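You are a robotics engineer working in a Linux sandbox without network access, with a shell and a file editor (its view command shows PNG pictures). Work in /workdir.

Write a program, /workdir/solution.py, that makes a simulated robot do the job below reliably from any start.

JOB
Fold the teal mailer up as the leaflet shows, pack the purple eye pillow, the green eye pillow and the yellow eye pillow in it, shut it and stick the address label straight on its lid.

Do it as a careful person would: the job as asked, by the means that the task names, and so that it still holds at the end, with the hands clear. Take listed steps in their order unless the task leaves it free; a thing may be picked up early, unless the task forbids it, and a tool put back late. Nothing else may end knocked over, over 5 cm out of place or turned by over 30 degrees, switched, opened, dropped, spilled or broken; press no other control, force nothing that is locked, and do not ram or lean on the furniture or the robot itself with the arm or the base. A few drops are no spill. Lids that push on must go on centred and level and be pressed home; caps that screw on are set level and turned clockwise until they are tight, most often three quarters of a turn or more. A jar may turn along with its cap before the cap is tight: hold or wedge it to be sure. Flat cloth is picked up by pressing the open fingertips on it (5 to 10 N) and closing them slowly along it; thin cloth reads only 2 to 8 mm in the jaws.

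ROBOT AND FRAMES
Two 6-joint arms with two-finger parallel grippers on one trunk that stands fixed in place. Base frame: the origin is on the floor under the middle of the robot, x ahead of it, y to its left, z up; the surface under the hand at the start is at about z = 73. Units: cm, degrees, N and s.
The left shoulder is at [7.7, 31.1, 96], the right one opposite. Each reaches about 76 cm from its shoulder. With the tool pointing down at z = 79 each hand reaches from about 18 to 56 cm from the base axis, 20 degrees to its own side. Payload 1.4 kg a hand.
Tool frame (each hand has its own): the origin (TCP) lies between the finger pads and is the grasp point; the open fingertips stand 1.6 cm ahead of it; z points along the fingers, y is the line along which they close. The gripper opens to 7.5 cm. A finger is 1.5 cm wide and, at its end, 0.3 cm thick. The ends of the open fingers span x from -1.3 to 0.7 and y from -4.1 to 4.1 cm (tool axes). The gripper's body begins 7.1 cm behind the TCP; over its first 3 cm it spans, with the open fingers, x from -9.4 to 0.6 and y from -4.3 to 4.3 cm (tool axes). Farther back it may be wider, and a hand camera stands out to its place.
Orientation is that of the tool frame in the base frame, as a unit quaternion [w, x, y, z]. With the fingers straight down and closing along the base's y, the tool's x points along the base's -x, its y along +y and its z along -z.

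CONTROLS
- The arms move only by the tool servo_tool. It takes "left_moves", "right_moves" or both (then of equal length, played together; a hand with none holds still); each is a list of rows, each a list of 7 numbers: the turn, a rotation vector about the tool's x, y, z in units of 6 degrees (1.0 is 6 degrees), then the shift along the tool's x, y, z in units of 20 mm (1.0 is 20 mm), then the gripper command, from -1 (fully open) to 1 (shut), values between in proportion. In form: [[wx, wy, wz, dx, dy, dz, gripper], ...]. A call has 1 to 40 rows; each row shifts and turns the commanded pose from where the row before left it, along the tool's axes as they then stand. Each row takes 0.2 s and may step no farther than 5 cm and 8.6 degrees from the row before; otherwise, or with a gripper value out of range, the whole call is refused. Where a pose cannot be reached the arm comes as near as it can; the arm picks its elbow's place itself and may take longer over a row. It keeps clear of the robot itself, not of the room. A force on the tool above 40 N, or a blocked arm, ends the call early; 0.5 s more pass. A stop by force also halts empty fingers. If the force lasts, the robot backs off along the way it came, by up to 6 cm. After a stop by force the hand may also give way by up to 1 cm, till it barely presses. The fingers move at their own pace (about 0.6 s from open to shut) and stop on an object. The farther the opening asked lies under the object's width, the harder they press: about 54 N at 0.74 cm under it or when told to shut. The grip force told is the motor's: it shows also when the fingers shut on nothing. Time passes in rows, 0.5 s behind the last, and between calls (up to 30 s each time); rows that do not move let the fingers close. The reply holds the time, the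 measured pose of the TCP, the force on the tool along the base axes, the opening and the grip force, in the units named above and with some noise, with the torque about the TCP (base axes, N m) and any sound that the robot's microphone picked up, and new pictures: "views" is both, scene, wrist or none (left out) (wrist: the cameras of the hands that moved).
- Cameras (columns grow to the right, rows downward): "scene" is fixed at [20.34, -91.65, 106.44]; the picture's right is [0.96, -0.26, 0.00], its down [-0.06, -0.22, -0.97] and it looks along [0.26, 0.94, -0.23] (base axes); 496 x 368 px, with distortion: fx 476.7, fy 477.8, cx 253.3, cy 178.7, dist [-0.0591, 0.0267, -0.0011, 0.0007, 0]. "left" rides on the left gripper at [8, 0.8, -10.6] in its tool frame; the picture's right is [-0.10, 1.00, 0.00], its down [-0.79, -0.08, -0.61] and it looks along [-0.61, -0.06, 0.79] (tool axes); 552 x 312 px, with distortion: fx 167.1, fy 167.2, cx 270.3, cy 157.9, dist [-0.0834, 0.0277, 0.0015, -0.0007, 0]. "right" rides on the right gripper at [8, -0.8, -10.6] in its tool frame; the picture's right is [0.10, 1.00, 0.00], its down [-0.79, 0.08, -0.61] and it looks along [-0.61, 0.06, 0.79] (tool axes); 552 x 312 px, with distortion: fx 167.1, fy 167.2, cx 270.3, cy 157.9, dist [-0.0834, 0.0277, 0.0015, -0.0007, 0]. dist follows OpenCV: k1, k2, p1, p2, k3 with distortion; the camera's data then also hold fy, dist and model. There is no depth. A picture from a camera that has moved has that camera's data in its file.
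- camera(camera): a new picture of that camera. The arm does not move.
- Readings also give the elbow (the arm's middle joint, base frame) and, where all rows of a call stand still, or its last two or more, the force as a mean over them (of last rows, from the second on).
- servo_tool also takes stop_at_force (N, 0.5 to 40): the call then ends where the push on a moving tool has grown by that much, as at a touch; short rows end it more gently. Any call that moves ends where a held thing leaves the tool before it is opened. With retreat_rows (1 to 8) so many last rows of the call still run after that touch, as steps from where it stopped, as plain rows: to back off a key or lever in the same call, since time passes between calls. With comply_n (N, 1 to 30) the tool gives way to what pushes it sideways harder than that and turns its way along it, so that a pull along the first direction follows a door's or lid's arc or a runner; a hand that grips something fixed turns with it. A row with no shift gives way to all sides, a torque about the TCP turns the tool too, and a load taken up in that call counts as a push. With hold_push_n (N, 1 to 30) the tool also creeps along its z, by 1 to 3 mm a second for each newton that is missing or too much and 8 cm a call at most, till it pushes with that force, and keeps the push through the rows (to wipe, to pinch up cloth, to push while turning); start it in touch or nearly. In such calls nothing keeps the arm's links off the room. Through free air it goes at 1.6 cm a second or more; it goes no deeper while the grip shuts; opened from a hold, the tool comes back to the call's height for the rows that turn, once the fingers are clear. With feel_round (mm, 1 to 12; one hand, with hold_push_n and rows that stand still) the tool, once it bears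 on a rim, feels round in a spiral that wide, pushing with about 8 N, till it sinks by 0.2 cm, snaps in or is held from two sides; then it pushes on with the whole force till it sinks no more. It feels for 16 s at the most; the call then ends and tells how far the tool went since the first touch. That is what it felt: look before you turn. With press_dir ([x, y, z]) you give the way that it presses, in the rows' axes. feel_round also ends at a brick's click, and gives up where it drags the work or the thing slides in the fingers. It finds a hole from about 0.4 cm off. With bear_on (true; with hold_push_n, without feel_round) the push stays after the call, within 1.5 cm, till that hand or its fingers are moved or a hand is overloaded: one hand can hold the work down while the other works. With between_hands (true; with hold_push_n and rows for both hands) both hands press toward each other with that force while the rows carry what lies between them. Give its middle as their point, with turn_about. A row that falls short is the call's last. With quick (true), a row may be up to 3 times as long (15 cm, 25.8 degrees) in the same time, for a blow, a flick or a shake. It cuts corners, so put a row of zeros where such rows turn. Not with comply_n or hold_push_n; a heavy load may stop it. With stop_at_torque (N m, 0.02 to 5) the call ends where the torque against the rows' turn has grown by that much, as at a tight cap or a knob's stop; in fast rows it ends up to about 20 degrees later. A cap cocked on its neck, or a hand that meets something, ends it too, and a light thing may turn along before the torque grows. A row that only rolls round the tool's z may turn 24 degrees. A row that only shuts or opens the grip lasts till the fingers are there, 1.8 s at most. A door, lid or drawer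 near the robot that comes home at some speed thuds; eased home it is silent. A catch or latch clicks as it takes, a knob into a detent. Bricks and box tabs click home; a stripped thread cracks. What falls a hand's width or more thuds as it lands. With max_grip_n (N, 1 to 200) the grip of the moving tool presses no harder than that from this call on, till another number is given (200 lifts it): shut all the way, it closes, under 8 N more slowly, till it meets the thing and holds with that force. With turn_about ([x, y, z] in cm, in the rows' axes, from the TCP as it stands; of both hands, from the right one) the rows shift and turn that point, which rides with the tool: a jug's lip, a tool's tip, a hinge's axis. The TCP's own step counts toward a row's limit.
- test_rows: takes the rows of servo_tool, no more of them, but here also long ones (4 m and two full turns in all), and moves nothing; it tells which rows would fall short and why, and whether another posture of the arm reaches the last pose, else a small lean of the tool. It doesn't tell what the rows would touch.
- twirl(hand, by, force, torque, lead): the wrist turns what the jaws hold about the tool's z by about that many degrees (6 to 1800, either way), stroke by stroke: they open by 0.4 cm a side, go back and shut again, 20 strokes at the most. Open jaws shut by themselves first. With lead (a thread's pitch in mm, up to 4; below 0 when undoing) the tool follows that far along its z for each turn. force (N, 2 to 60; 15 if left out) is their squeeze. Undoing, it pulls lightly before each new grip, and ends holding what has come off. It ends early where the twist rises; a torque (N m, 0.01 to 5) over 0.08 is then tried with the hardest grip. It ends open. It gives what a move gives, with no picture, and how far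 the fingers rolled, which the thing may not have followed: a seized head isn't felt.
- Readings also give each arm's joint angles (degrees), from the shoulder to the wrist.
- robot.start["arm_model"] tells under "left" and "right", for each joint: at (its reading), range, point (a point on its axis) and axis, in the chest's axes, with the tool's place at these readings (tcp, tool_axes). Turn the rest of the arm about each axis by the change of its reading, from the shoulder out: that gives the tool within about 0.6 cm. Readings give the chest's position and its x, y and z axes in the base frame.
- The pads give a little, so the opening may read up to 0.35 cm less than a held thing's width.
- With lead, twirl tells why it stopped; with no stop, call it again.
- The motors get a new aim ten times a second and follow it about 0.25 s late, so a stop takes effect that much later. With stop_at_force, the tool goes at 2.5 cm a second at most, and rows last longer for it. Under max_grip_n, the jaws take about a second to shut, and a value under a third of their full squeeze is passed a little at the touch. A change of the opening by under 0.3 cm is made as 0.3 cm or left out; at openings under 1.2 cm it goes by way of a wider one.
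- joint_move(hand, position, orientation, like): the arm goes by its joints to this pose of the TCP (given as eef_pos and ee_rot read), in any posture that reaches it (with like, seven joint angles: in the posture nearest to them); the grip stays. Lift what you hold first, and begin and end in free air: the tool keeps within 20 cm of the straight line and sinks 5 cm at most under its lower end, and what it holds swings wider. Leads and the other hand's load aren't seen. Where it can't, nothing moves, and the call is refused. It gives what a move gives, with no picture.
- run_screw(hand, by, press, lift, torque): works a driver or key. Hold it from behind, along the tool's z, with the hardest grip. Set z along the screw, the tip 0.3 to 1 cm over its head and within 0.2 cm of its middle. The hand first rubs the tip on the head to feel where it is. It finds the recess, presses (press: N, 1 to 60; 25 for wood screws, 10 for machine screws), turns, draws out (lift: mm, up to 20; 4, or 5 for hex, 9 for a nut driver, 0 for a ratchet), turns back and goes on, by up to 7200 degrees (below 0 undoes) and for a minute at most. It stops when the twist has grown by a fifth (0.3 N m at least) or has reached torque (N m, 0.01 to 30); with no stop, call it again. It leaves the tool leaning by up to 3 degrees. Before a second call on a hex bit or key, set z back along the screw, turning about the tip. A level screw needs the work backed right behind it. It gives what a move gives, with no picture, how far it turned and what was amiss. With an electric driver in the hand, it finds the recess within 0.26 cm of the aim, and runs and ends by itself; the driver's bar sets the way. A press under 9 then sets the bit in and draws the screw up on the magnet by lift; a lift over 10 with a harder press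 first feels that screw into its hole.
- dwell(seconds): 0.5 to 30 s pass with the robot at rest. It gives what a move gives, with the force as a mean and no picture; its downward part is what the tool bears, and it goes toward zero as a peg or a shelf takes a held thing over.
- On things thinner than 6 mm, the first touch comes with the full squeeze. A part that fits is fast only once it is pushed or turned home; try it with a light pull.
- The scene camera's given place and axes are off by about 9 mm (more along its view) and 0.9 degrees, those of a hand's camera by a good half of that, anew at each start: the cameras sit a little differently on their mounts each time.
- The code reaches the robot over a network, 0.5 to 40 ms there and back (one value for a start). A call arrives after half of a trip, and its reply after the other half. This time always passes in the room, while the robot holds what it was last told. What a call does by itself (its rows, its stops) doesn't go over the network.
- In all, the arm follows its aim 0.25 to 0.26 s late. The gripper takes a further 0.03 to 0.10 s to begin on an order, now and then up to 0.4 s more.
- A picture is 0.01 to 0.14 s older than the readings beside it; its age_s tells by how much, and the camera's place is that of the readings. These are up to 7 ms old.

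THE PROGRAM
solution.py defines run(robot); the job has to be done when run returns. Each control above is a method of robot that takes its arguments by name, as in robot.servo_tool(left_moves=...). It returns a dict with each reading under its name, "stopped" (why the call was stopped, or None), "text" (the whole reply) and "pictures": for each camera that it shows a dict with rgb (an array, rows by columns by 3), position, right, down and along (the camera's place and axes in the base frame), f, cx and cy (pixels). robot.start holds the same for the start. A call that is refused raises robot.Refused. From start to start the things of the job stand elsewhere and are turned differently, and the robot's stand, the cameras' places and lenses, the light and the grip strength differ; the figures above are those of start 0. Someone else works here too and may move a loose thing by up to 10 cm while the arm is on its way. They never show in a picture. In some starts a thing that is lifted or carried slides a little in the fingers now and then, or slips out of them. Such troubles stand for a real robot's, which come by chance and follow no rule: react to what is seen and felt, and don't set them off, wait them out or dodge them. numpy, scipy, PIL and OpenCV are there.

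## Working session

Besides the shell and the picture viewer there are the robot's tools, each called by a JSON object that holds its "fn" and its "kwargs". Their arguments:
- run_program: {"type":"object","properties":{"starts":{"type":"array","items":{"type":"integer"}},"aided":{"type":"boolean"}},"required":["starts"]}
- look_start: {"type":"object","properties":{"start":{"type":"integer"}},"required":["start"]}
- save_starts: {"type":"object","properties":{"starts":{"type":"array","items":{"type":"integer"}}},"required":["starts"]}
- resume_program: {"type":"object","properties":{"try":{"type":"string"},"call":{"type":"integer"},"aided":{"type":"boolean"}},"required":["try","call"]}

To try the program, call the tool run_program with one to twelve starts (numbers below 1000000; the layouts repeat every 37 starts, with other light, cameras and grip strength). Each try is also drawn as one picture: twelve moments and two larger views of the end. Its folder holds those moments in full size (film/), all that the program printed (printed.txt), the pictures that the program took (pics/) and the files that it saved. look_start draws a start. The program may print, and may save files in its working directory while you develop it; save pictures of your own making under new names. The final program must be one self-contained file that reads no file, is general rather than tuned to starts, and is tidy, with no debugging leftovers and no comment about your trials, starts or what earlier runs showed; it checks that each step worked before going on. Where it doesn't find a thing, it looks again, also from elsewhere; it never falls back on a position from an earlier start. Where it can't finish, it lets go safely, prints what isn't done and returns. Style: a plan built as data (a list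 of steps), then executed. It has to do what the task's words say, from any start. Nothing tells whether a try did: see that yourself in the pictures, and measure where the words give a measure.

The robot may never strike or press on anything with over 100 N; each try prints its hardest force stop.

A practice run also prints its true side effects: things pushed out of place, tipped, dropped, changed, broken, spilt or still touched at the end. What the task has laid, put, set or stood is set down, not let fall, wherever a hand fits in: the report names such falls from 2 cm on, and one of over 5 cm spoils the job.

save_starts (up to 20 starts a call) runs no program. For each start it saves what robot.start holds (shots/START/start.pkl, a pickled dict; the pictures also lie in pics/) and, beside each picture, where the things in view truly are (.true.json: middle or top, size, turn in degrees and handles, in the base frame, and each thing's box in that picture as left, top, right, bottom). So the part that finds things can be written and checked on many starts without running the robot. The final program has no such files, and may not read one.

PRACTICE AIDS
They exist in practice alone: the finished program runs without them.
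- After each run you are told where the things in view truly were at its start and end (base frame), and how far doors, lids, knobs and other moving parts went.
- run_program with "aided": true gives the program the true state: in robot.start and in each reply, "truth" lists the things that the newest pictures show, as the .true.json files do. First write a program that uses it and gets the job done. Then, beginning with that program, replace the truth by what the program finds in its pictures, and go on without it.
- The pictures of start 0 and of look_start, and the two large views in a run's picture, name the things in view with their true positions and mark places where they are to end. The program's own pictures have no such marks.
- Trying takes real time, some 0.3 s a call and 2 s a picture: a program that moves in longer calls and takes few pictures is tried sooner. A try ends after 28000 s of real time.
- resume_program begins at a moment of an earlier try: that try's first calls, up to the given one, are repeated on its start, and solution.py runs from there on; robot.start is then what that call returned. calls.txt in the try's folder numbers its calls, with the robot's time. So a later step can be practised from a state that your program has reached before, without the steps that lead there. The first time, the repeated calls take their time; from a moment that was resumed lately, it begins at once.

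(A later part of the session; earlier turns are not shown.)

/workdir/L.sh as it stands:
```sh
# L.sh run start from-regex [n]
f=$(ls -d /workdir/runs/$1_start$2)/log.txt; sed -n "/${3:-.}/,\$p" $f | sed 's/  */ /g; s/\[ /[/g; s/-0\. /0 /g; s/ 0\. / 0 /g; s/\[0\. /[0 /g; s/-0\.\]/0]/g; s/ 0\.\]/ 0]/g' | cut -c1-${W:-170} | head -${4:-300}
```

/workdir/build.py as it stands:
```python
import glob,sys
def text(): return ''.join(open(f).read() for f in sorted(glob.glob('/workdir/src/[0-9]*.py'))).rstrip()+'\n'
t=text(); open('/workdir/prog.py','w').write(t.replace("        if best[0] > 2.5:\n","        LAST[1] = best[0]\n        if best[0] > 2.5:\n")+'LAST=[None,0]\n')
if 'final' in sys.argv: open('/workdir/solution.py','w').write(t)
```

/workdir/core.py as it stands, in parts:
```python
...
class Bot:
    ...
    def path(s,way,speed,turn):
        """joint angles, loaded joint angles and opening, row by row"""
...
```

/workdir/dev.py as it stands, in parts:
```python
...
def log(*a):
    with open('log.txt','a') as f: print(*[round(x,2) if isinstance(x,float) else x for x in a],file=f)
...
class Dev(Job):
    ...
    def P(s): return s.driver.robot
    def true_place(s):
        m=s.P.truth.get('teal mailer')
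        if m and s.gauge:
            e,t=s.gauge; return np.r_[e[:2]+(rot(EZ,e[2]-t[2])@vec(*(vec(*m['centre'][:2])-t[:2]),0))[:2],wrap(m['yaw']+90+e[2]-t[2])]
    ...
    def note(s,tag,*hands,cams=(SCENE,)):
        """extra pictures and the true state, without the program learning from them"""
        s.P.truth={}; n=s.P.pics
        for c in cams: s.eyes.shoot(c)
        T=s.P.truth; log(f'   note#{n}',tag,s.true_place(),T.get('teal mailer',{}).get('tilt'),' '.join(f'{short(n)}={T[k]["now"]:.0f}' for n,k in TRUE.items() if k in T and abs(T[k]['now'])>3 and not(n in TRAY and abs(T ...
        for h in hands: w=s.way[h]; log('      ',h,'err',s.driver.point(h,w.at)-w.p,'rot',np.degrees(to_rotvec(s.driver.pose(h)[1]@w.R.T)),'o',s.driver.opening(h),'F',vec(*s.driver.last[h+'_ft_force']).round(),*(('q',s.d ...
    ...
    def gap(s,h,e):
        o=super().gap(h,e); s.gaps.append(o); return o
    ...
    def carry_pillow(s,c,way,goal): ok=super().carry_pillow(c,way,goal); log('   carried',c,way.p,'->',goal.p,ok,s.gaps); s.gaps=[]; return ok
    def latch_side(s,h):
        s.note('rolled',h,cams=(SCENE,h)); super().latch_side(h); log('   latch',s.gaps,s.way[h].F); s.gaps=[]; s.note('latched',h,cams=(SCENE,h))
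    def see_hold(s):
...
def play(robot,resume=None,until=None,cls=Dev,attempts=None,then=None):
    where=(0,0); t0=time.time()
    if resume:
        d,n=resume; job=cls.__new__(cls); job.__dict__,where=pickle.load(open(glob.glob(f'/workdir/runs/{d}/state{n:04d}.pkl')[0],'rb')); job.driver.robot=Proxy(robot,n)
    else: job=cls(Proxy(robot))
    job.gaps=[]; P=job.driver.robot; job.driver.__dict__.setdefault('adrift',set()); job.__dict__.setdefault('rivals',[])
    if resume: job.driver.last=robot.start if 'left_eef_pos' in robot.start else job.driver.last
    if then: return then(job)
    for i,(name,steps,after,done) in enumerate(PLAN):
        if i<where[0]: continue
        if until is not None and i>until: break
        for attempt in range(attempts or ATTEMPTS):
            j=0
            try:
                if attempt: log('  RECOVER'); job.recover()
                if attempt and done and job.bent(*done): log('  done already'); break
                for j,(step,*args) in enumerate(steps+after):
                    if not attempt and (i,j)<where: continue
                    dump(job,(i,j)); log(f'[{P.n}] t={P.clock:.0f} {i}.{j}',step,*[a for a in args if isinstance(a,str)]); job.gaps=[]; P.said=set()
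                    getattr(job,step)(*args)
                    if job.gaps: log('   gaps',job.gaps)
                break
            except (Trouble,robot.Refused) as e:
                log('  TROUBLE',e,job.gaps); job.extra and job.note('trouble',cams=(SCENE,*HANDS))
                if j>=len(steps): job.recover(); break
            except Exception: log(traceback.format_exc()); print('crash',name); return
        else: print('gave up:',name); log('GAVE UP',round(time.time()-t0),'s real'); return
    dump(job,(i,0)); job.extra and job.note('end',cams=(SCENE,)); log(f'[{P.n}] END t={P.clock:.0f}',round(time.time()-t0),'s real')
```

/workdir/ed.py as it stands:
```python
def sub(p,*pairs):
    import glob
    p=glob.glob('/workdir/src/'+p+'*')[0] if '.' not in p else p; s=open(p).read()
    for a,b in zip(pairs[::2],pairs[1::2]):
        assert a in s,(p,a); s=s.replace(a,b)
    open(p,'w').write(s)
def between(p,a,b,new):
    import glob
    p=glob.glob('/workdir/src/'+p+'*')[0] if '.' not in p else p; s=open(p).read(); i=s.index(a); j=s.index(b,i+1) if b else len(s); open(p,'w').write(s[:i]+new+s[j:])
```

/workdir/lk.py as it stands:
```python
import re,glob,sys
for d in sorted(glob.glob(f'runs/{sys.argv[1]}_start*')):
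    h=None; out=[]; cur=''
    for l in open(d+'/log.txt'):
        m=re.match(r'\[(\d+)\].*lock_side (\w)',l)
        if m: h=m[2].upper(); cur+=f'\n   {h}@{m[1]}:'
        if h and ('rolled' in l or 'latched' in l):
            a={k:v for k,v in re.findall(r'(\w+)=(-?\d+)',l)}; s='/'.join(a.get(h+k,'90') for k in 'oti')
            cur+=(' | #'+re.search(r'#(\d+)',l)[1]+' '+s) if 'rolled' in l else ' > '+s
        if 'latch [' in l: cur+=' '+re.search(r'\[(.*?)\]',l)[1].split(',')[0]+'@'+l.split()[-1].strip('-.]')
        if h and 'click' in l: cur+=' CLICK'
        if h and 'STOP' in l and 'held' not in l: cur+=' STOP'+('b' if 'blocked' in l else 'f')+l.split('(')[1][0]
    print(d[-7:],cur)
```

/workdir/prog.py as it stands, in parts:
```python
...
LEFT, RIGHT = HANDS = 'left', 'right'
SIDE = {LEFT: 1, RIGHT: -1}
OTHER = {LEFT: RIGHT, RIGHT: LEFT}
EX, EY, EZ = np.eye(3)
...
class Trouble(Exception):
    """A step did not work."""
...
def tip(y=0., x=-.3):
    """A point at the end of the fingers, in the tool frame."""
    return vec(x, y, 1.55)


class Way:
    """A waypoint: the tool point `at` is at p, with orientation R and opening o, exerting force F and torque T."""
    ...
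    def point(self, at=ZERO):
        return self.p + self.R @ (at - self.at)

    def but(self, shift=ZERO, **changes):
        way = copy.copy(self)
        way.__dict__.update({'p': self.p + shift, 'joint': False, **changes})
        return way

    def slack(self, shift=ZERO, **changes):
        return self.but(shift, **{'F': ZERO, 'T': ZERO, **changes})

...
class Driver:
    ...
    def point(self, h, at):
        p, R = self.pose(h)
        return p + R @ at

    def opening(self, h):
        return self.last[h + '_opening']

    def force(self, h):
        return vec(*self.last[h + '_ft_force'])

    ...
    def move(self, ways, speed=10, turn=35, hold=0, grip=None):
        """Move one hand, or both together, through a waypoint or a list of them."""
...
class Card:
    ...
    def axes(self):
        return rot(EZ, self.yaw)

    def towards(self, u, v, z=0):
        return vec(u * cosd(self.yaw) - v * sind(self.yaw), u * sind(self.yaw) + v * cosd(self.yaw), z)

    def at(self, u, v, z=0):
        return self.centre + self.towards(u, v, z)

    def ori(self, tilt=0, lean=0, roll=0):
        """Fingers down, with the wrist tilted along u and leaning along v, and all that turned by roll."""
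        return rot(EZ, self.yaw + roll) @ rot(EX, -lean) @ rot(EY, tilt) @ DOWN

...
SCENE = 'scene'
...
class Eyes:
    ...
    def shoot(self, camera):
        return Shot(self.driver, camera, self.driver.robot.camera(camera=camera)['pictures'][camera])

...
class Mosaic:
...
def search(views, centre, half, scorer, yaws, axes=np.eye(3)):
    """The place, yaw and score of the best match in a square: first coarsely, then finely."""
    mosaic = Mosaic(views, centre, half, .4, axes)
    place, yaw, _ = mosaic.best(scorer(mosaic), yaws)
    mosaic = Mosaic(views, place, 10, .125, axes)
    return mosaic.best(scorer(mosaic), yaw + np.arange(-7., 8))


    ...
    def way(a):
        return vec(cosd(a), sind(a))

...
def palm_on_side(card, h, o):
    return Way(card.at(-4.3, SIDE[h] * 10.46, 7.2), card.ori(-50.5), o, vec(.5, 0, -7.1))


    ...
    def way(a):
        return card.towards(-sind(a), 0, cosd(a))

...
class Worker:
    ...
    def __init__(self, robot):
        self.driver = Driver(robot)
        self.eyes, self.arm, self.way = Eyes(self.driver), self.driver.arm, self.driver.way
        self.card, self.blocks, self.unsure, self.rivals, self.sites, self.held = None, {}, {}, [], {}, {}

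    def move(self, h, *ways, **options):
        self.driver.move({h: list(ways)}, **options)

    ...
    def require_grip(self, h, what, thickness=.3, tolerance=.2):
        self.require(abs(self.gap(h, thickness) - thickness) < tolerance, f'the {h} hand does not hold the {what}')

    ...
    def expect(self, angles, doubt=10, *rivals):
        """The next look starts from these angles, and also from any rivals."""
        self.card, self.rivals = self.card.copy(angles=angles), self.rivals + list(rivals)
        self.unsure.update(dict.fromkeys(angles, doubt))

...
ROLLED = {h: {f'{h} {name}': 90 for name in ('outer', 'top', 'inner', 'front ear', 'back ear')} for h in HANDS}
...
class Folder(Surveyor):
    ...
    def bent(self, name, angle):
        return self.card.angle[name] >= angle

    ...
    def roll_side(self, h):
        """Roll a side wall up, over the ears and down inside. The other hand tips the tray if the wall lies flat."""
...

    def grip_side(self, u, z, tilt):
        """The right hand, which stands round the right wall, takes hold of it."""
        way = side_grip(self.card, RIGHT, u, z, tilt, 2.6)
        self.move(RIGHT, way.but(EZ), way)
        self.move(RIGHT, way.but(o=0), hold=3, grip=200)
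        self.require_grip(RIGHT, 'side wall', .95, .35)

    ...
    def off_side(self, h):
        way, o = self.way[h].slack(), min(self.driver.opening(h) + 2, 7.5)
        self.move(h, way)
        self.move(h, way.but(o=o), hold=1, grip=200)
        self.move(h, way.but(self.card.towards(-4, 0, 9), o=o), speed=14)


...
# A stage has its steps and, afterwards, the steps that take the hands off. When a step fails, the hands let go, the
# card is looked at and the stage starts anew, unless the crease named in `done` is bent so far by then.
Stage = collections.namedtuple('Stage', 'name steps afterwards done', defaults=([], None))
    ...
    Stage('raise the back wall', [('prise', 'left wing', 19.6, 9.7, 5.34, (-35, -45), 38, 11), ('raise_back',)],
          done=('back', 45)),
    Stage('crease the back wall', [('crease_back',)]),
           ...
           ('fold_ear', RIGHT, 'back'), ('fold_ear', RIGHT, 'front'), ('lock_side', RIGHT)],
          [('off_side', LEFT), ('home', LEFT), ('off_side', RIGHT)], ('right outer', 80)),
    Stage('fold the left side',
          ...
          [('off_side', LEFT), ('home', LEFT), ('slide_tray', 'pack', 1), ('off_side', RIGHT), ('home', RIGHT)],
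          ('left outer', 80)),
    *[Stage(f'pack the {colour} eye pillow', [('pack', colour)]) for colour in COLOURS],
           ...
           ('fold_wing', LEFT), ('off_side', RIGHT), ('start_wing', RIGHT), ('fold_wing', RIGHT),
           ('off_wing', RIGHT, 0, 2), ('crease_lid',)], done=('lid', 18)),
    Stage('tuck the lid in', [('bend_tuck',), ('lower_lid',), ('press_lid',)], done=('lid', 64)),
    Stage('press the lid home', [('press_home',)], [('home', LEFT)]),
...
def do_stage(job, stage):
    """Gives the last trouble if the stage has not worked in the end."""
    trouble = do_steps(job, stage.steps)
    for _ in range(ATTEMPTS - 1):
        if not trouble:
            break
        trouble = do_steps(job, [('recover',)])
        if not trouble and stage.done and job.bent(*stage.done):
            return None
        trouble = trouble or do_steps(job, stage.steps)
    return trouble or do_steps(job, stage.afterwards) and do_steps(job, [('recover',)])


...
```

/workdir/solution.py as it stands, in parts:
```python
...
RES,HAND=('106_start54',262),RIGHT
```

View /workdir/v/a.png

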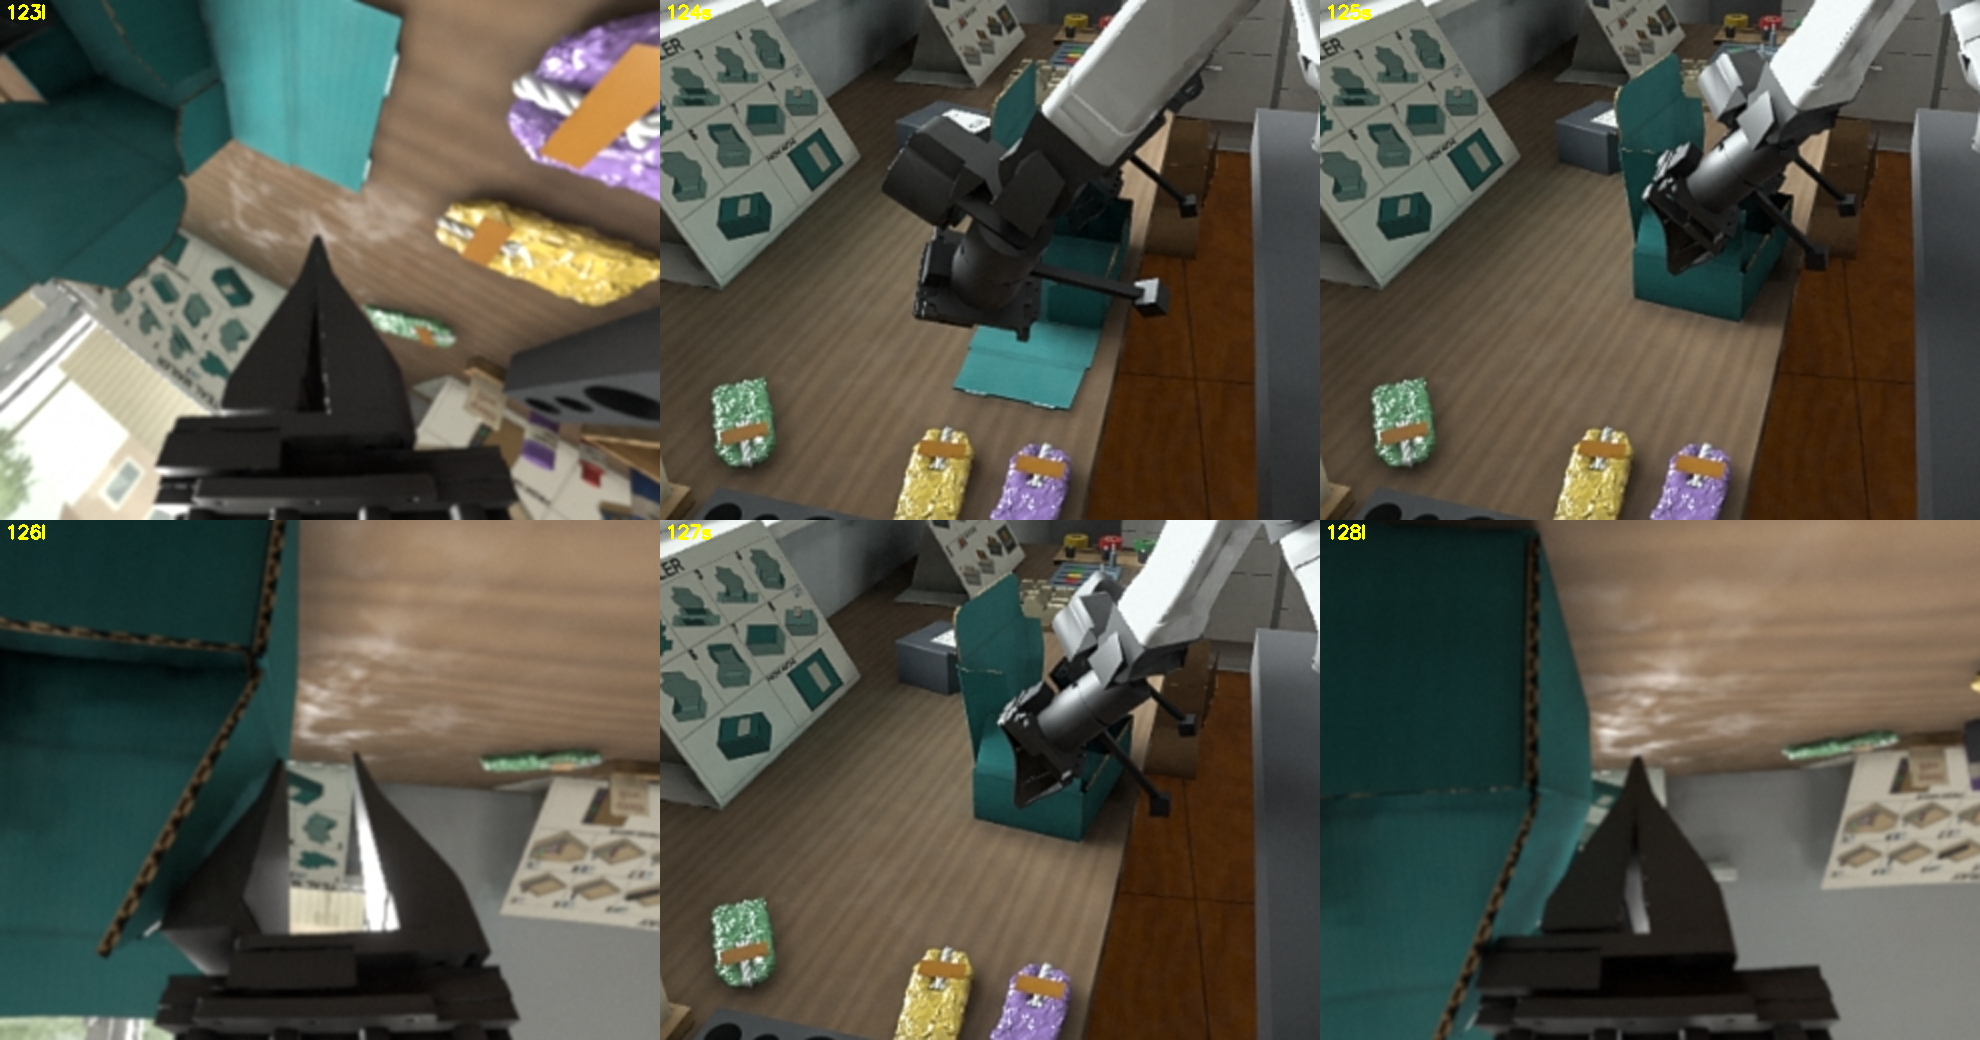

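```bash
cd /workdir; cat > /tmp/e.py <<'E'
from ed import *
between('8b','    def latch_side','    def grip_side','''    def shut_side(self, h):
        """Shut the fingers on the double wall. If its tabs catch on the base, it is lifted a little."""
        def closing(o, z):
            return Way(self.card.at(1.9, SIDE[h] * 11, z), self.card.ori(-44), o, tip(SIDE[h] * o / 2))

        self.move(h, closing(2.6, 3.2), closing(1.7, 3.5), closing(0, 3.8).but(self.card.towards(0, -.5 * SIDE[h])),
                  hold=4, grip=35, speed=2)
        if 1.1 < self.gap(h, .9) < 2.3:
            self.move(h, self.way[h].but(.7 * EZ), hold=4, grip=200)
        self.require_grip(h, 'side wall', .9, .35)

    def latch_side(self, h):
        """Squeeze the wall, so that its tabs stand over their slots, lean on it and ease the grip till they click."""
        palm = palm_on_side(self.card, h, 1.4)
        for ease in (.08, .03, .13, .06):
            self.move(h, self.way[h].slack(o=1.4), hold=1)
            self.move(h, palm, palm.but(F=-2 * EZ), speed=4)
            self.move(h, self.way[h].but(o=0), hold=4, grip=200)
            self.move(h, self.way[h].but(F=-18 * EZ), hold=1)
            self.move(h, self.way[h].but(o=self.gap(h, .85) - ease), hold=4)
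            self.move(h, self.way[h].but(o=1.4), hold=3)
            if self.locked(h):
                return

    def lock_side(self, h):
        self.clicks_before.setdefault(h, self.driver.clicks)
        for _ in range(3):
            self.roll_side(h)
            with contextlib.suppress(Trouble):
                self.shut_side(h)
                self.latch_side(h)
            self.move(h, self.way[h].slack(.8 * EZ))
            self.move(h, self.way[h].but(o=max(self.driver.opening(h), 2.5)), hold=2, grip=200)
            if self.locked(h):
                return self.expect(ROLLED[h], 2)
            self.off_side(h)
        raise Trouble(f'the {h} side wall does not lock')

    def locked(self, h):
        return self.driver.clicks > self.clicks_before.get(h, np.inf)

''')
sub('7b',"        self.card, self.blocks, self.unsure, self.rivals, self.sites, self.held = None, {}, {}, [], {}, {}\n",
"        self.card, self.unsure, self.rivals = None, {}, []\n        self.blocks, self.sites, self.held, self.clicks_before = {}, {}, {}, {}\n")
sub('9_',"done=('back', 45)","done=('bent', 'back', 45)","('right outer', 80)","('locked', RIGHT)","('left outer', 80)","('locked', LEFT)","done=('lid', 18)","done=('bent', 'lid', 18)","done=('lid', 64)","done=('bent', 'lid', 64)",
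"stage.done and job.bent(*stage.done)","stage.done and getattr(job, stage.done[0])(*stage.done[1:])",
"unless the crease named in `done` is bent so far by then.","unless the test in `done` tells that its work is done by then.")
sub('dev.py',"done and job.bent(*done)","done and getattr(job,done[0])(*done[1:])",
"""    def latch_side(s,h):
        s.note('rolled',h,cams=(SCENE,h)); super().latch_side(h); log('   latch',s.gaps,s.way[h].F); s.gaps=[]; s.note('latched',h,cams=(SCENE,h))""",
"""    def shut_side(s,h):
        s.note('rolled',h,cams=(SCENE,h)); s.gaps=[]
        try: super().shut_side(h)
        finally: log('   shut',s.gaps); s.gaps=[]
    def latch_side(s,h):
        super().latch_side(h); log('   latch',s.gaps); s.gaps=[]; s.note('latched',h,cams=(SCENE,h))""",
"job.__dict__.setdefault('rivals',[])","job.__dict__.setdefault('rivals',[]); job.__dict__.setdefault('clicks_before',{})")
sub('lk.py',"""        if 'latch [' in l: cur+=' '+re.search(r'\\[(.*?)\\]',l)[1].split(',')[0]+'@'+l.split()[-1].strip('-.]')""",
"""        if 'shut [' in l: cur+=' '+re.search(r'\\[(.*?)\\]',l)[1].replace(' ','')
        if 'latch [' in l: cur+=' x%d'%len(l.split(','))""")
E
PYTHONPATH=. python3 /tmp/e.py; python3 build.py; grep -n "clicked" src/*; cat > X.py <<'E'
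import sys; sys.path.insert(0,'/workdir')
from dev import *
def st(job,h,tag,pics=True):
    job.P.truth={}; n=job.P.pics; job.eyes.shoot(SCENE); job.eyes.shoot(h); T=job.P.truth
    a=[T.get(f'{h} {n}',{}).get('now') for n in('outer wall','wall top','inner wall','lid wing')]+[T.get(n,{}).get('now') for n in('back wall','lid')]; w=job.way[h]; A=job.card.axes(); g=OTHER[h]; tp=job.true_place()
    log(f'   #{n}',tag,*[x if x is None else round(x) for x in a],'at',tp,'o',job.driver.opening(h),'F',(job.driver.force(h)@A).round(),'e',(job.driver.point(h,w.at)-w.p)@A,'other',(job.driver.point(g,job.way[g].at)-job.way[g].p)@A)
def exp(job,h):
    s=job; move=s.driver.move; k=[0]
    def traced(ways,*a,**kw):
        n=len(next(iter(ways.values())))
        if any(w[0].joint or w[-1].joint for w in ways.values()): return move(ways,*a,**kw)
        for i in range(n):
            move({g:w[i:i+1] for g,w in ways.items()},*a,**kw); k[0]+=1; st(s,h,f'{k[0]}{list(ways)[-1][0]}')
    s.driver.move=traced; s.roll_side(h); del s.driver.move
    s.clicks_before[h]=s.driver.clicks; s.shut_side(h); s.latch_side(h)
def run(robot):
    play(robot,resume=RES,then=lambda job:exp(job,HAND))
E
(cat X.py; echo "RES,HAND=('106_start50',257),RIGHT") > solution.py
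```

```text
(no output)
```

{"fn": "resume_program", "kwargs": {"try": "106_start50", "call": 257, "aided": true}}

```text
start 50: the program crashed; ended at 417 s after 48 calls; force stops 0; side effects: order box is still touched; order box left front ear is still touched; order box left back ear is still touched; order box right inner is still touched; order box left side is still touched; picture: runs/111_start50/film.png
truly, at the start (base frame, cm): teal mailer middle [37.0, -2.6, 73.1], turned -97.0 degrees; eye pillow middle [27.6, 24.1, 73.9], turned -179.0 degrees; teal mailer inside top [37.4, -2.7, 73.3], turned -97.0 degrees; eye pillow middle [56.9, 20.0, 73.9], turned 16.0 degrees; eye pillow middle [44.4, 24.1, 73.9], turned 70.0 degrees; address label middle [45.3, -45.7, 80.5], turned -53.0 degrees; teal mailer right outer wall middle [35.3, -16.6, 73.1], turned to 0.0 degrees (shut 90.0, open 0.0); teal mailer right front ear middle [25.7, -14.8, 73.1], turned to -0.0 degrees (shut 90.0, open 0.0); teal mailer front wall middle [27.2, -1.4, 73.1], turned to 0.0 degrees (shut 90.0, open 0.0); teal mailer right wall top middle [34.9, -20.2, 73.1], turned to 0.0 degrees (shut 90.0, open 0.0); foam insert middle [36.7, 43.5, 75.3], turned -89.0 degrees; teal mailer right inner wall middle [34.4, -23.7, 73.1], turned to 0.0 degrees (shut 90.0, open 0.0); teal mailer right back ear middle [45.1, -17.2, 73.1], turned to 0.0 degrees (shut 90.0, open 0.0); teal mailer back wall middle [46.8, -3.8, 73.1], turned to -0.0 degrees (shut 90.0, open 0.0); gift tray middle [36.7, 62.0, 75.1], turned -90.0 degrees; teal mailer left front ear middle [28.9, 11.9, 73.1], turned to -0.0 degrees (shut 90.0, open 0.0)
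truly, at the end (base frame, cm): teal mailer middle [41.6, 3.4, 73.1], turned -84.0 degrees; eye pillow middle [35.5, 34.2, 73.9], turned 179.0 degrees; teal mailer inside top [42.0, 3.5, 73.3], turned -84.0 degrees; eye pillow middle [44.2, 35.0, 73.9], turned -3.0 degrees; address label middle [45.3, -45.7, 80.5], turned -53.0 degrees; teal mailer right inner wall middle [43.1, -10.1, 76.9], turned to 20.2 degrees (shut 90.0, open 0.0); teal mailer left back ear middle [43.9, 14.3, 76.2], turned to 89.4 degrees (shut 90.0, open 0.0); teal mailer left outer wall middle [40.0, 17.5, 73.2], turned to 0.0 degrees (shut 90.0, open 0.0); teal mailer left front ear middle [36.6, 13.5, 76.5], turned to 89.2 degrees (shut 90.0, open 0.0); teal mailer right front ear middle [38.9, -7.3, 76.5], turned to 92.5 degrees (shut 90.0, open 0.0); teal mailer right wall top middle [43.5, -13.2, 75.3], turned to 117.2 degrees (shut 90.0, open 0.0); teal mailer right outer wall middle [43.2, -10.4, 74.1], turned to 17.2 degrees (shut 90.0, open 0.0); teal mailer right back ear middle [46.3, -6.4, 76.2], turned to 93.2 degrees (shut 90.0, open 0.0); teal mailer left wall top middle [39.6, 21.0, 73.2], turned to -0.0 degrees (shut 90.0, open 0.0); teal mailer left inner wall middle [39.2, 24.5, 73.2], turned to -0.0 degrees (shut 90.0, open 0.0); teal mailer right lid wing middle [48.7, -8.0, 86.3], turned to -0.8 degrees (shut 90.0, open 0.0)
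truly, parts that move: teal mailer right outer wall turns from 90 (shut) to 0 (open) degrees: 0 at the start, -0.1 to 74.4 on the way, 17.2 at the end; teal mailer right front ear turns from 90 (shut) to 0 (open) degrees: -0 at the start, -0.3 to 166.4 on the way, 92.5 at the end; teal mailer front wall turns from 90 (shut) to 0 (open) degrees: 0 at the start, 0 to 87.1 on the way, 86.7 at the end; teal mailer right wall top turns from 90 (shut) to 0 (open) degrees: 0 at the start, -5 to 117.2 on the way, 117.2 at the end; teal mailer right inner wall turns from 90 (shut) to 0 (open) degrees: 0 at the start, -5.7 to 20.2 on the way, 20.2 at the end; teal mailer right back ear turns from 90 (shut) to 0 (open) degrees: 0 at the start, -26.7 to 164.8 on the way, 93.2 at the end; teal mailer back wall turns from 90 (shut) to 0 (open) degrees: -0 at the start, -0.1 to 148.5 on the way, 91.9 at the end; teal mailer left front ear turns from 90 (shut) to 0 (open) degrees: -0 at the start, -0 to 162 on the way, 89.2 at the end
Traceback (most recent call last):
  File "solution.py", line 17, in run
    play(robot,resume=RES,then=lambda job:exp(job,HAND))
    ~~~~^^^^^^^^^^^^^^^^^^^^^^^^^^^^^^^^^^^^^^^^^^^^^^^^
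  File "/workdir/dev.py", line 120, in play
    if then: return then(job)
                    ~~~~^^^^^
  File "solution.py", line 17, in <lambda>
    play(robot,resume=RES,then=lambda job:exp(job,HAND))
                                          ~~~^^^^^^^^^^
  File "solution.py", line 15, in exp
    s.clicks_before[h]=s.driver.clicks; s.shut_side(h); s.latch_side(h)
                                        ~~~~~~~~~~~^^^
  File "/workdir/dev.py", line 89, in shut_side
    try: super().shut_side(h)
         ~~~~~~~~~~~~~~~~~^^^
  File "/workdir/prog.py", line 2028, in shut_side
    self.require_grip(h, 'side wall', .9, .35)
    ~~~~~~~~~~~~~~~~~^^^^^^^^^^^^^^^^^^^^^^^^^
  File "/workdir/prog.py", line 1436, in require_grip
    self.require(abs(self.gap(h, thickness) - thickness) < tolerance, f'the {h} hand does not hold the {what}')
    ~~~~~~~~~~~~^^^^^^^^^^^^^^^^^^^^^^^^^^^^^^^^^^^^^^^^^^^^^^^^^^^^^^^^^^^^^^^^^^^^^^^^^^^^^^^^^^^^^^^^^^^^^^^
  File "/workdir/prog.py", line 1429, in require
    raise Trouble(trouble)
prog.Trouble: the right hand does not hold the side wall
```

```bash
cd /workdir; sh L.sh 111 50 ; (cat X.py; echo "RES,HAND=('106_start60',353),LEFT") > solution.py
```

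```text
 look#0 r 197/24 [39.2 0.5 1.1] err [0.1 0 -0.4] front=87(83) back=92 Lfe=88 Lbe=88 Lw=12 
 #2 1l None 1 0 None 92 None at [39.1 0.5 1.5] o 0.0 F [1. -1. 1.] e [-0.1 -0.2 -0.2] other [-0.9 0.5 -0.5]
 #4 2l None 1 0 None 92 None at [39.2 0.6 1.5] o 0.0 F [1. 0 0] e [-0.1 -0.2 -0.2] other [-0.8 0.5 -0.5]
 #6 3r None 1 0 None 92 None at [39.2 0.6 1.5] o 0.0 F [0 0 2.] e [-0.2 -0.4 0 ] other [-0.8 0.5 -0.5]
 #8 4r 0 1 0 None None None at [39.2 0.6 1.5] o 0.0 F [0 1. -1.] e [-0.1 -0.1 -0.1] other [-0.8 0.5 -0.5]
 #10 5r 10 6 5 None 92 None at [39.6 0.6 2.5] o 0.0 F [-1. -1. 0] e [-0.2 -0.2 -0.2] other [-0.7 0.5 -0.4]
 #12 6r 14 9 8 None 92 None at [39.6 0.6 2.5] o 0.0 F [0 -2. -1.] e [-0.1 -0.5 -0.4] other [-1.1 0.4 -0.8]
 #14 7r 25 12 11 None None None at [39.6 0.6 2.5] o 0.0 F [-1. -2. 0] e [0.1 -0.7 -0.2] other [-1.1 0.4 -0.8]
 #16 8r 48 7 6 -1 None None at [39.6 0.6 2.5] o 0.0 F [0 -1. 0] e [-0.2 -0.4 -0.3] other [-1.1 0.4 -0.8]
 #18 9r 69 1 0 -1 None None at [39.6 0.6 2.5] o 2.99 F [-1. -3. 1.] e [0 -0.8 -0.6] other [-1.1 0.4 -0.8]
 #20 10r 74 -5 -6 -1 None None at [39.8 0.9 3.5] o 6.44 F [-1. -11. 3.] e [0.4 -2.1 -1. ] other [-1. 0.7 -0.7]
 #22 11r 67 2 2 -1 None None at [40.5 2.2 5.5] o 5.27 F [-1. -17. 3.] e [1.9 -3.9 -1.4] other [-0.7 1.8 -0.7]
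 #24 12r 55 14 14 -1 None None at [41. 4. 8.5] o 5.83 F [-2. -25. 9.] e [3.1 -5.8 -0.2] other [-0.5 3.5 -0.7]
 #26 13r 33 57 20 -1 None None at [40.9 4.2 7.5] o 4.84 F [0 -14. 7.] e [2.4 -5.9 -0.5] other [-0.5 3.6 -0.7]
 #28 14r 20 111 18 -1 None None at [40.9 4.2 7.5] o 3.19 F [1. -5. 6.] e [2. -2.2 1.2] other [-0.5 3.6 -0.7]
 note#30 rolled [40.9 4.2 7.5] 0 Ro=20 Rt=111 Ri=18
 right err [2. -2.2 1.2] rot [-4.4 -4.7 -4. ] o 3.19 F [1. -5. 6.]
 shut [0.0, 0.0]
```

{"fn": "resume_program", "kwargs": {"try": "106_start60", "call": 353, "aided": true}}

```text
start 60: the program crashed; ended at 536 s after 48 calls; force stops 1, the hardest at 40 N; side effects: order box right side is still touched; order box right inner is still touched; order box right roll is still touched; order box left inner is still touched; picture: runs/112_start60/film.png
truly, at the start (base frame, cm): teal mailer middle [43.5, -7.7, 73.1], turned -117.0 degrees; eye pillow middle [37.7, 26.5, 73.9], turned -89.0 degrees; teal mailer inside top [43.9, -7.9, 73.3], turned -117.0 degrees; eye pillow middle [63.2, 25.2, 73.9], turned 35.0 degrees; eye pillow middle [64.9, 11.2, 73.9], turned 134.0 degrees; address label middle [61.7, -40.8, 80.5], turned -109.0 degrees; teal mailer left front ear middle [40.9, 8.8, 73.1], turned to -0.0 degrees (shut 90.0, open 0.0); tear bar middle [38.5, -73.0, 75.4], turned -90.0 degrees; guide rod middle [43.4, -73.0, 75.0], turned -90.0 degrees; teal mailer front wall middle [34.7, -3.3, 73.1], turned to 0.0 degrees (shut 90.0, open 0.0); bar holder middle [40.7, -73.0, 74.0], turned -90.0 degrees; teal mailer left outer wall middle [49.9, 4.9, 73.1], turned to 0.0 degrees (shut 90.0, open 0.0); teal mailer left wall top middle [51.5, 8.1, 73.1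], turned to 0.0 degrees (shut 90.0, open 0.0); teal mailer left inner wall middle [53.1, 11.3, 73.1], turned to 0.0 degrees (shut 90.0, open 0.0); teal mailer right inner wall middle [34.0, -26.6, 73.1], turned to 0.0 degrees (shut 90.0, open 0.0); cheek plate middle [56.7, -69.6, 76.4], turned -90.0 degrees
truly, at the end (base frame, cm): teal mailer middle [40.2, -11.7, 73.1], turned -98.0 degrees; eye pillow middle [34.1, 26.9, 73.9], turned 180.0 degrees; eye pillow middle [63.2, 25.2, 73.9], turned 35.0 degrees; eye pillow middle [42.8, 27.1, 73.9], turned -172.0 degrees; address label middle [61.7, -40.8, 80.5], turned -109.0 degrees; teal mailer right outer wall middle [38.7, -22.5, 76.4], turned to 90.4 degrees (shut 90.0, open 0.0); teal mailer right inner wall middle [38.8, -21.8, 76.4], turned to 88.8 degrees (shut 90.0, open 0.0); teal mailer left wall top middle [41.6, -1.1, 80.0], turned to 15.8 degrees (shut 90.0, open 0.0); teal mailer right back ear middle [42.5, -22.6, 76.4], turned to 89.9 degrees (shut 90.0, open 0.0); teal mailer right front ear middle [35.0, -21.6, 76.4], turned to 89.9 degrees (shut 90.0, open 0.0); teal mailer left outer wall middle [41.6, -1.0, 76.4], turned to 90.4 degrees (shut 90.0, open 0.0); teal mailer right wall top middle [38.8, -22.1, 79.6], turned to 91.7 degrees (shut 90.0, open 0.0); teal mailer left inner wall middle [41.4, -2.5, 83.2], turned to 8.2 degrees (shut 90.0, open 0.0); teal mailer left front ear middle [37.8, -0.8, 76.4], turned to 90.0 degrees (shut 90.0, open 0.0); teal mailer left lid wing middle [47.4, -4.9, 86.4], turned to 143.9 degrees (shut 90.0, open 0.0); teal mailer back wall middle [46.9, -12.6, 76.4], turned to 88.0 degrees (shut 90.0, open 0.0)
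truly, parts that move: teal mailer left front ear turns from 90 (shut) to 0 (open) degrees: -0 at the start, -0 to 167 on the way, 90 at the end; teal mailer front wall turns from 90 (shut) to 0 (open) degrees: 0 at the start, -2.6 to 92 on the way, 87.8 at the end; teal mailer left outer wall turns from 90 (shut) to 0 (open) degrees: 0 at the start, 0 to 90.5 on the way, 90.4 at the end; teal mailer left wall top turns from 90 (shut) to 0 (open) degrees: 0 at the start, -4.6 to 15.8 on the way, 15.8 at the end; teal mailer left inner wall turns from 90 (shut) to 0 (open) degrees: 0 at the start, -7.1 to 12.2 on the way, 8.2 at the end; teal mailer right inner wall turns from 90 (shut) to 0 (open) degrees: 0 at the start, 0 to 108.3 on the way, 88.8 at the end; teal mailer right wall top turns from 90 (shut) to 0 (open) degrees: 0 at the start, 0 to 99.1 on the way, 91.7 at the end; teal mailer right outer wall turns from 90 (shut) to 0 (open) degrees: 0 at the start, -0.1 to 90.4 on the way, 90.4 at the end
Traceback (most recent call last):
  File "solution.py", line 17, in run
    play(robot,resume=RES,then=lambda job:exp(job,HAND))
    ~~~~^^^^^^^^^^^^^^^^^^^^^^^^^^^^^^^^^^^^^^^^^^^^^^^^
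  File "/workdir/dev.py", line 120, in play
    if then: return then(job)
                    ~~~~^^^^^
  File "solution.py", line 17, in <lambda>
    play(robot,resume=RES,then=lambda job:exp(job,HAND))
                                          ~~~^^^^^^^^^^
  File "solution.py", line 15, in exp
    s.clicks_before[h]=s.driver.clicks; s.shut_side(h); s.latch_side(h)
                                        ~~~~~~~~~~~^^^
  File "/workdir/dev.py", line 89, in shut_side
    try: super().shut_side(h)
         ~~~~~~~~~~~~~~~~~^^^
  File "/workdir/prog.py", line 2028, in shut_side
    self.require_grip(h, 'side wall', .9, .35)
    ~~~~~~~~~~~~~~~~~^^^^^^^^^^^^^^^^^^^^^^^^^
  File "/workdir/prog.py", line 1436, in require_grip
    self.require(abs(self.gap(h, thickness) - thickness) < tolerance, f'the {h} hand does not hold the {what}')
    ~~~~~~~~~~~~^^^^^^^^^^^^^^^^^^^^^^^^^^^^^^^^^^^^^^^^^^^^^^^^^^^^^^^^^^^^^^^^^^^^^^^^^^^^^^^^^^^^^^^^^^^^^^^
  File "/workdir/prog.py", line 1429, in require
    raise Trouble(trouble)
prog.Trouble: the left hand does not hold the side wall
```

```bash
cd /workdir; sh L.sh 112 60
```

```text
 look#0 l 211/31 [39.6 -9.3 -1.3] err [0 -0.1 -0.8] front=88(92) back=89 Ro=90(109) Rw=-1 
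 #2 1r None 0 0 None 89 None at [39.6 -9.2 -0.4] o 0.0 F [-2. 0 0] e [0.3 0 0 ] other [0.1 -0.2 0.1]
 #4 2r None 0 0 None 89 None at [39.7 -9.4 -1.4] o 0.0 F [0 0 0] e [0.3 0 0 ] other [0.1 -0.2 0.1]
 #6 3l None 0 0 None 89 None at [39.7 -9.4 -1.4] o 0.0 F [0 0 2.] e [-0.1 -0.1 0 ] other [0.1 -0.2 0.1]
 #8 4l 0 0 0 None 89 None at [39.7 -9.4 -1.4] o 0.0 F [0 0 1.] e [-0.2 -0.1 -0.1] other [0.1 -0.2 0.1]
 #10 5l 10 6 5 None 89 None at [39.9 -9.4 -2.4] o 0.0 F [-2. 1. -2.] e [-0.2 0 -0.3] other [0.1 -0.2 0.1]
 #12 6l 14 9 8 None 89 None at [39.9 -9.4 -2.4] o 0.0 F [0 1. -2.] e [-0.2 0.3 -0.3] other [-0.1 -0.2 -0.1]
 #14 7l 25 13 12 None None None at [39.9 -9.4 -2.4] o 0.0 F [2. 3. -2.] e [0.1 0.3 0 ] other [0 -0.2 0 ]
 #16 8l 48 8 6 8 None None at [39.9 -9.4 -2.4] o 0.0 F [1. 1. -1.] e [0 0.1 -0.2] other [0 -0.2 0 ]
 #18 9l 70 0 -1 None None None at [39.9 -9.4 -2.4] o 2.99 F [1. 3. 0] e [0.2 0.5 -0.4] other [0 -0.2 0 ]
 #20 10l 75 -5 -5 None None None at [40.1 -9.7 -2.4] o 6.44 F [-1. 10. 2.] e [0.5 1.8 -1.2] other [0 -0.6 0 ]
 #22 11l 80 -5 -6 None None None at [40.4 -10.6 -4.4] o 5.31 F [0 10. 2.] e [1.1 2.7 -1.7] other [0.1 -1.4 0 ]
 #24 12l 90 2 -7 None None None at [40.9 -11.3 -6.4] o 5.98 F [-4. 15. 11.] e [1.9 2.6 -0.4] other [0.1 -2.1 -0.1]
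 #26 13l 90 8 2 None None None at [41. -11.3 -7.4] o 4.88 F [-7. 16. 16.] e [2. 2.2 1.8] other [0.1 -2.1 -0.1]
 #28 14l 90 15 8 None None None at [41. -11.3 -7.4] o 3.11 F [-8. 12. 19.] e [2.3 0.6 3.7] other [0.1 -2.1 -0.1]
 note#30 rolled [41. -11.3 -7.4] 0 Lt=15 Li=8 Ro=90 Rt=92 Ri=89
 left err [2.4 0.6 3.7] rot [-0.1 -5.1 2.8] o 3.11 F [-8. 12. 19.]
 shut [0.04, 0.04]
```

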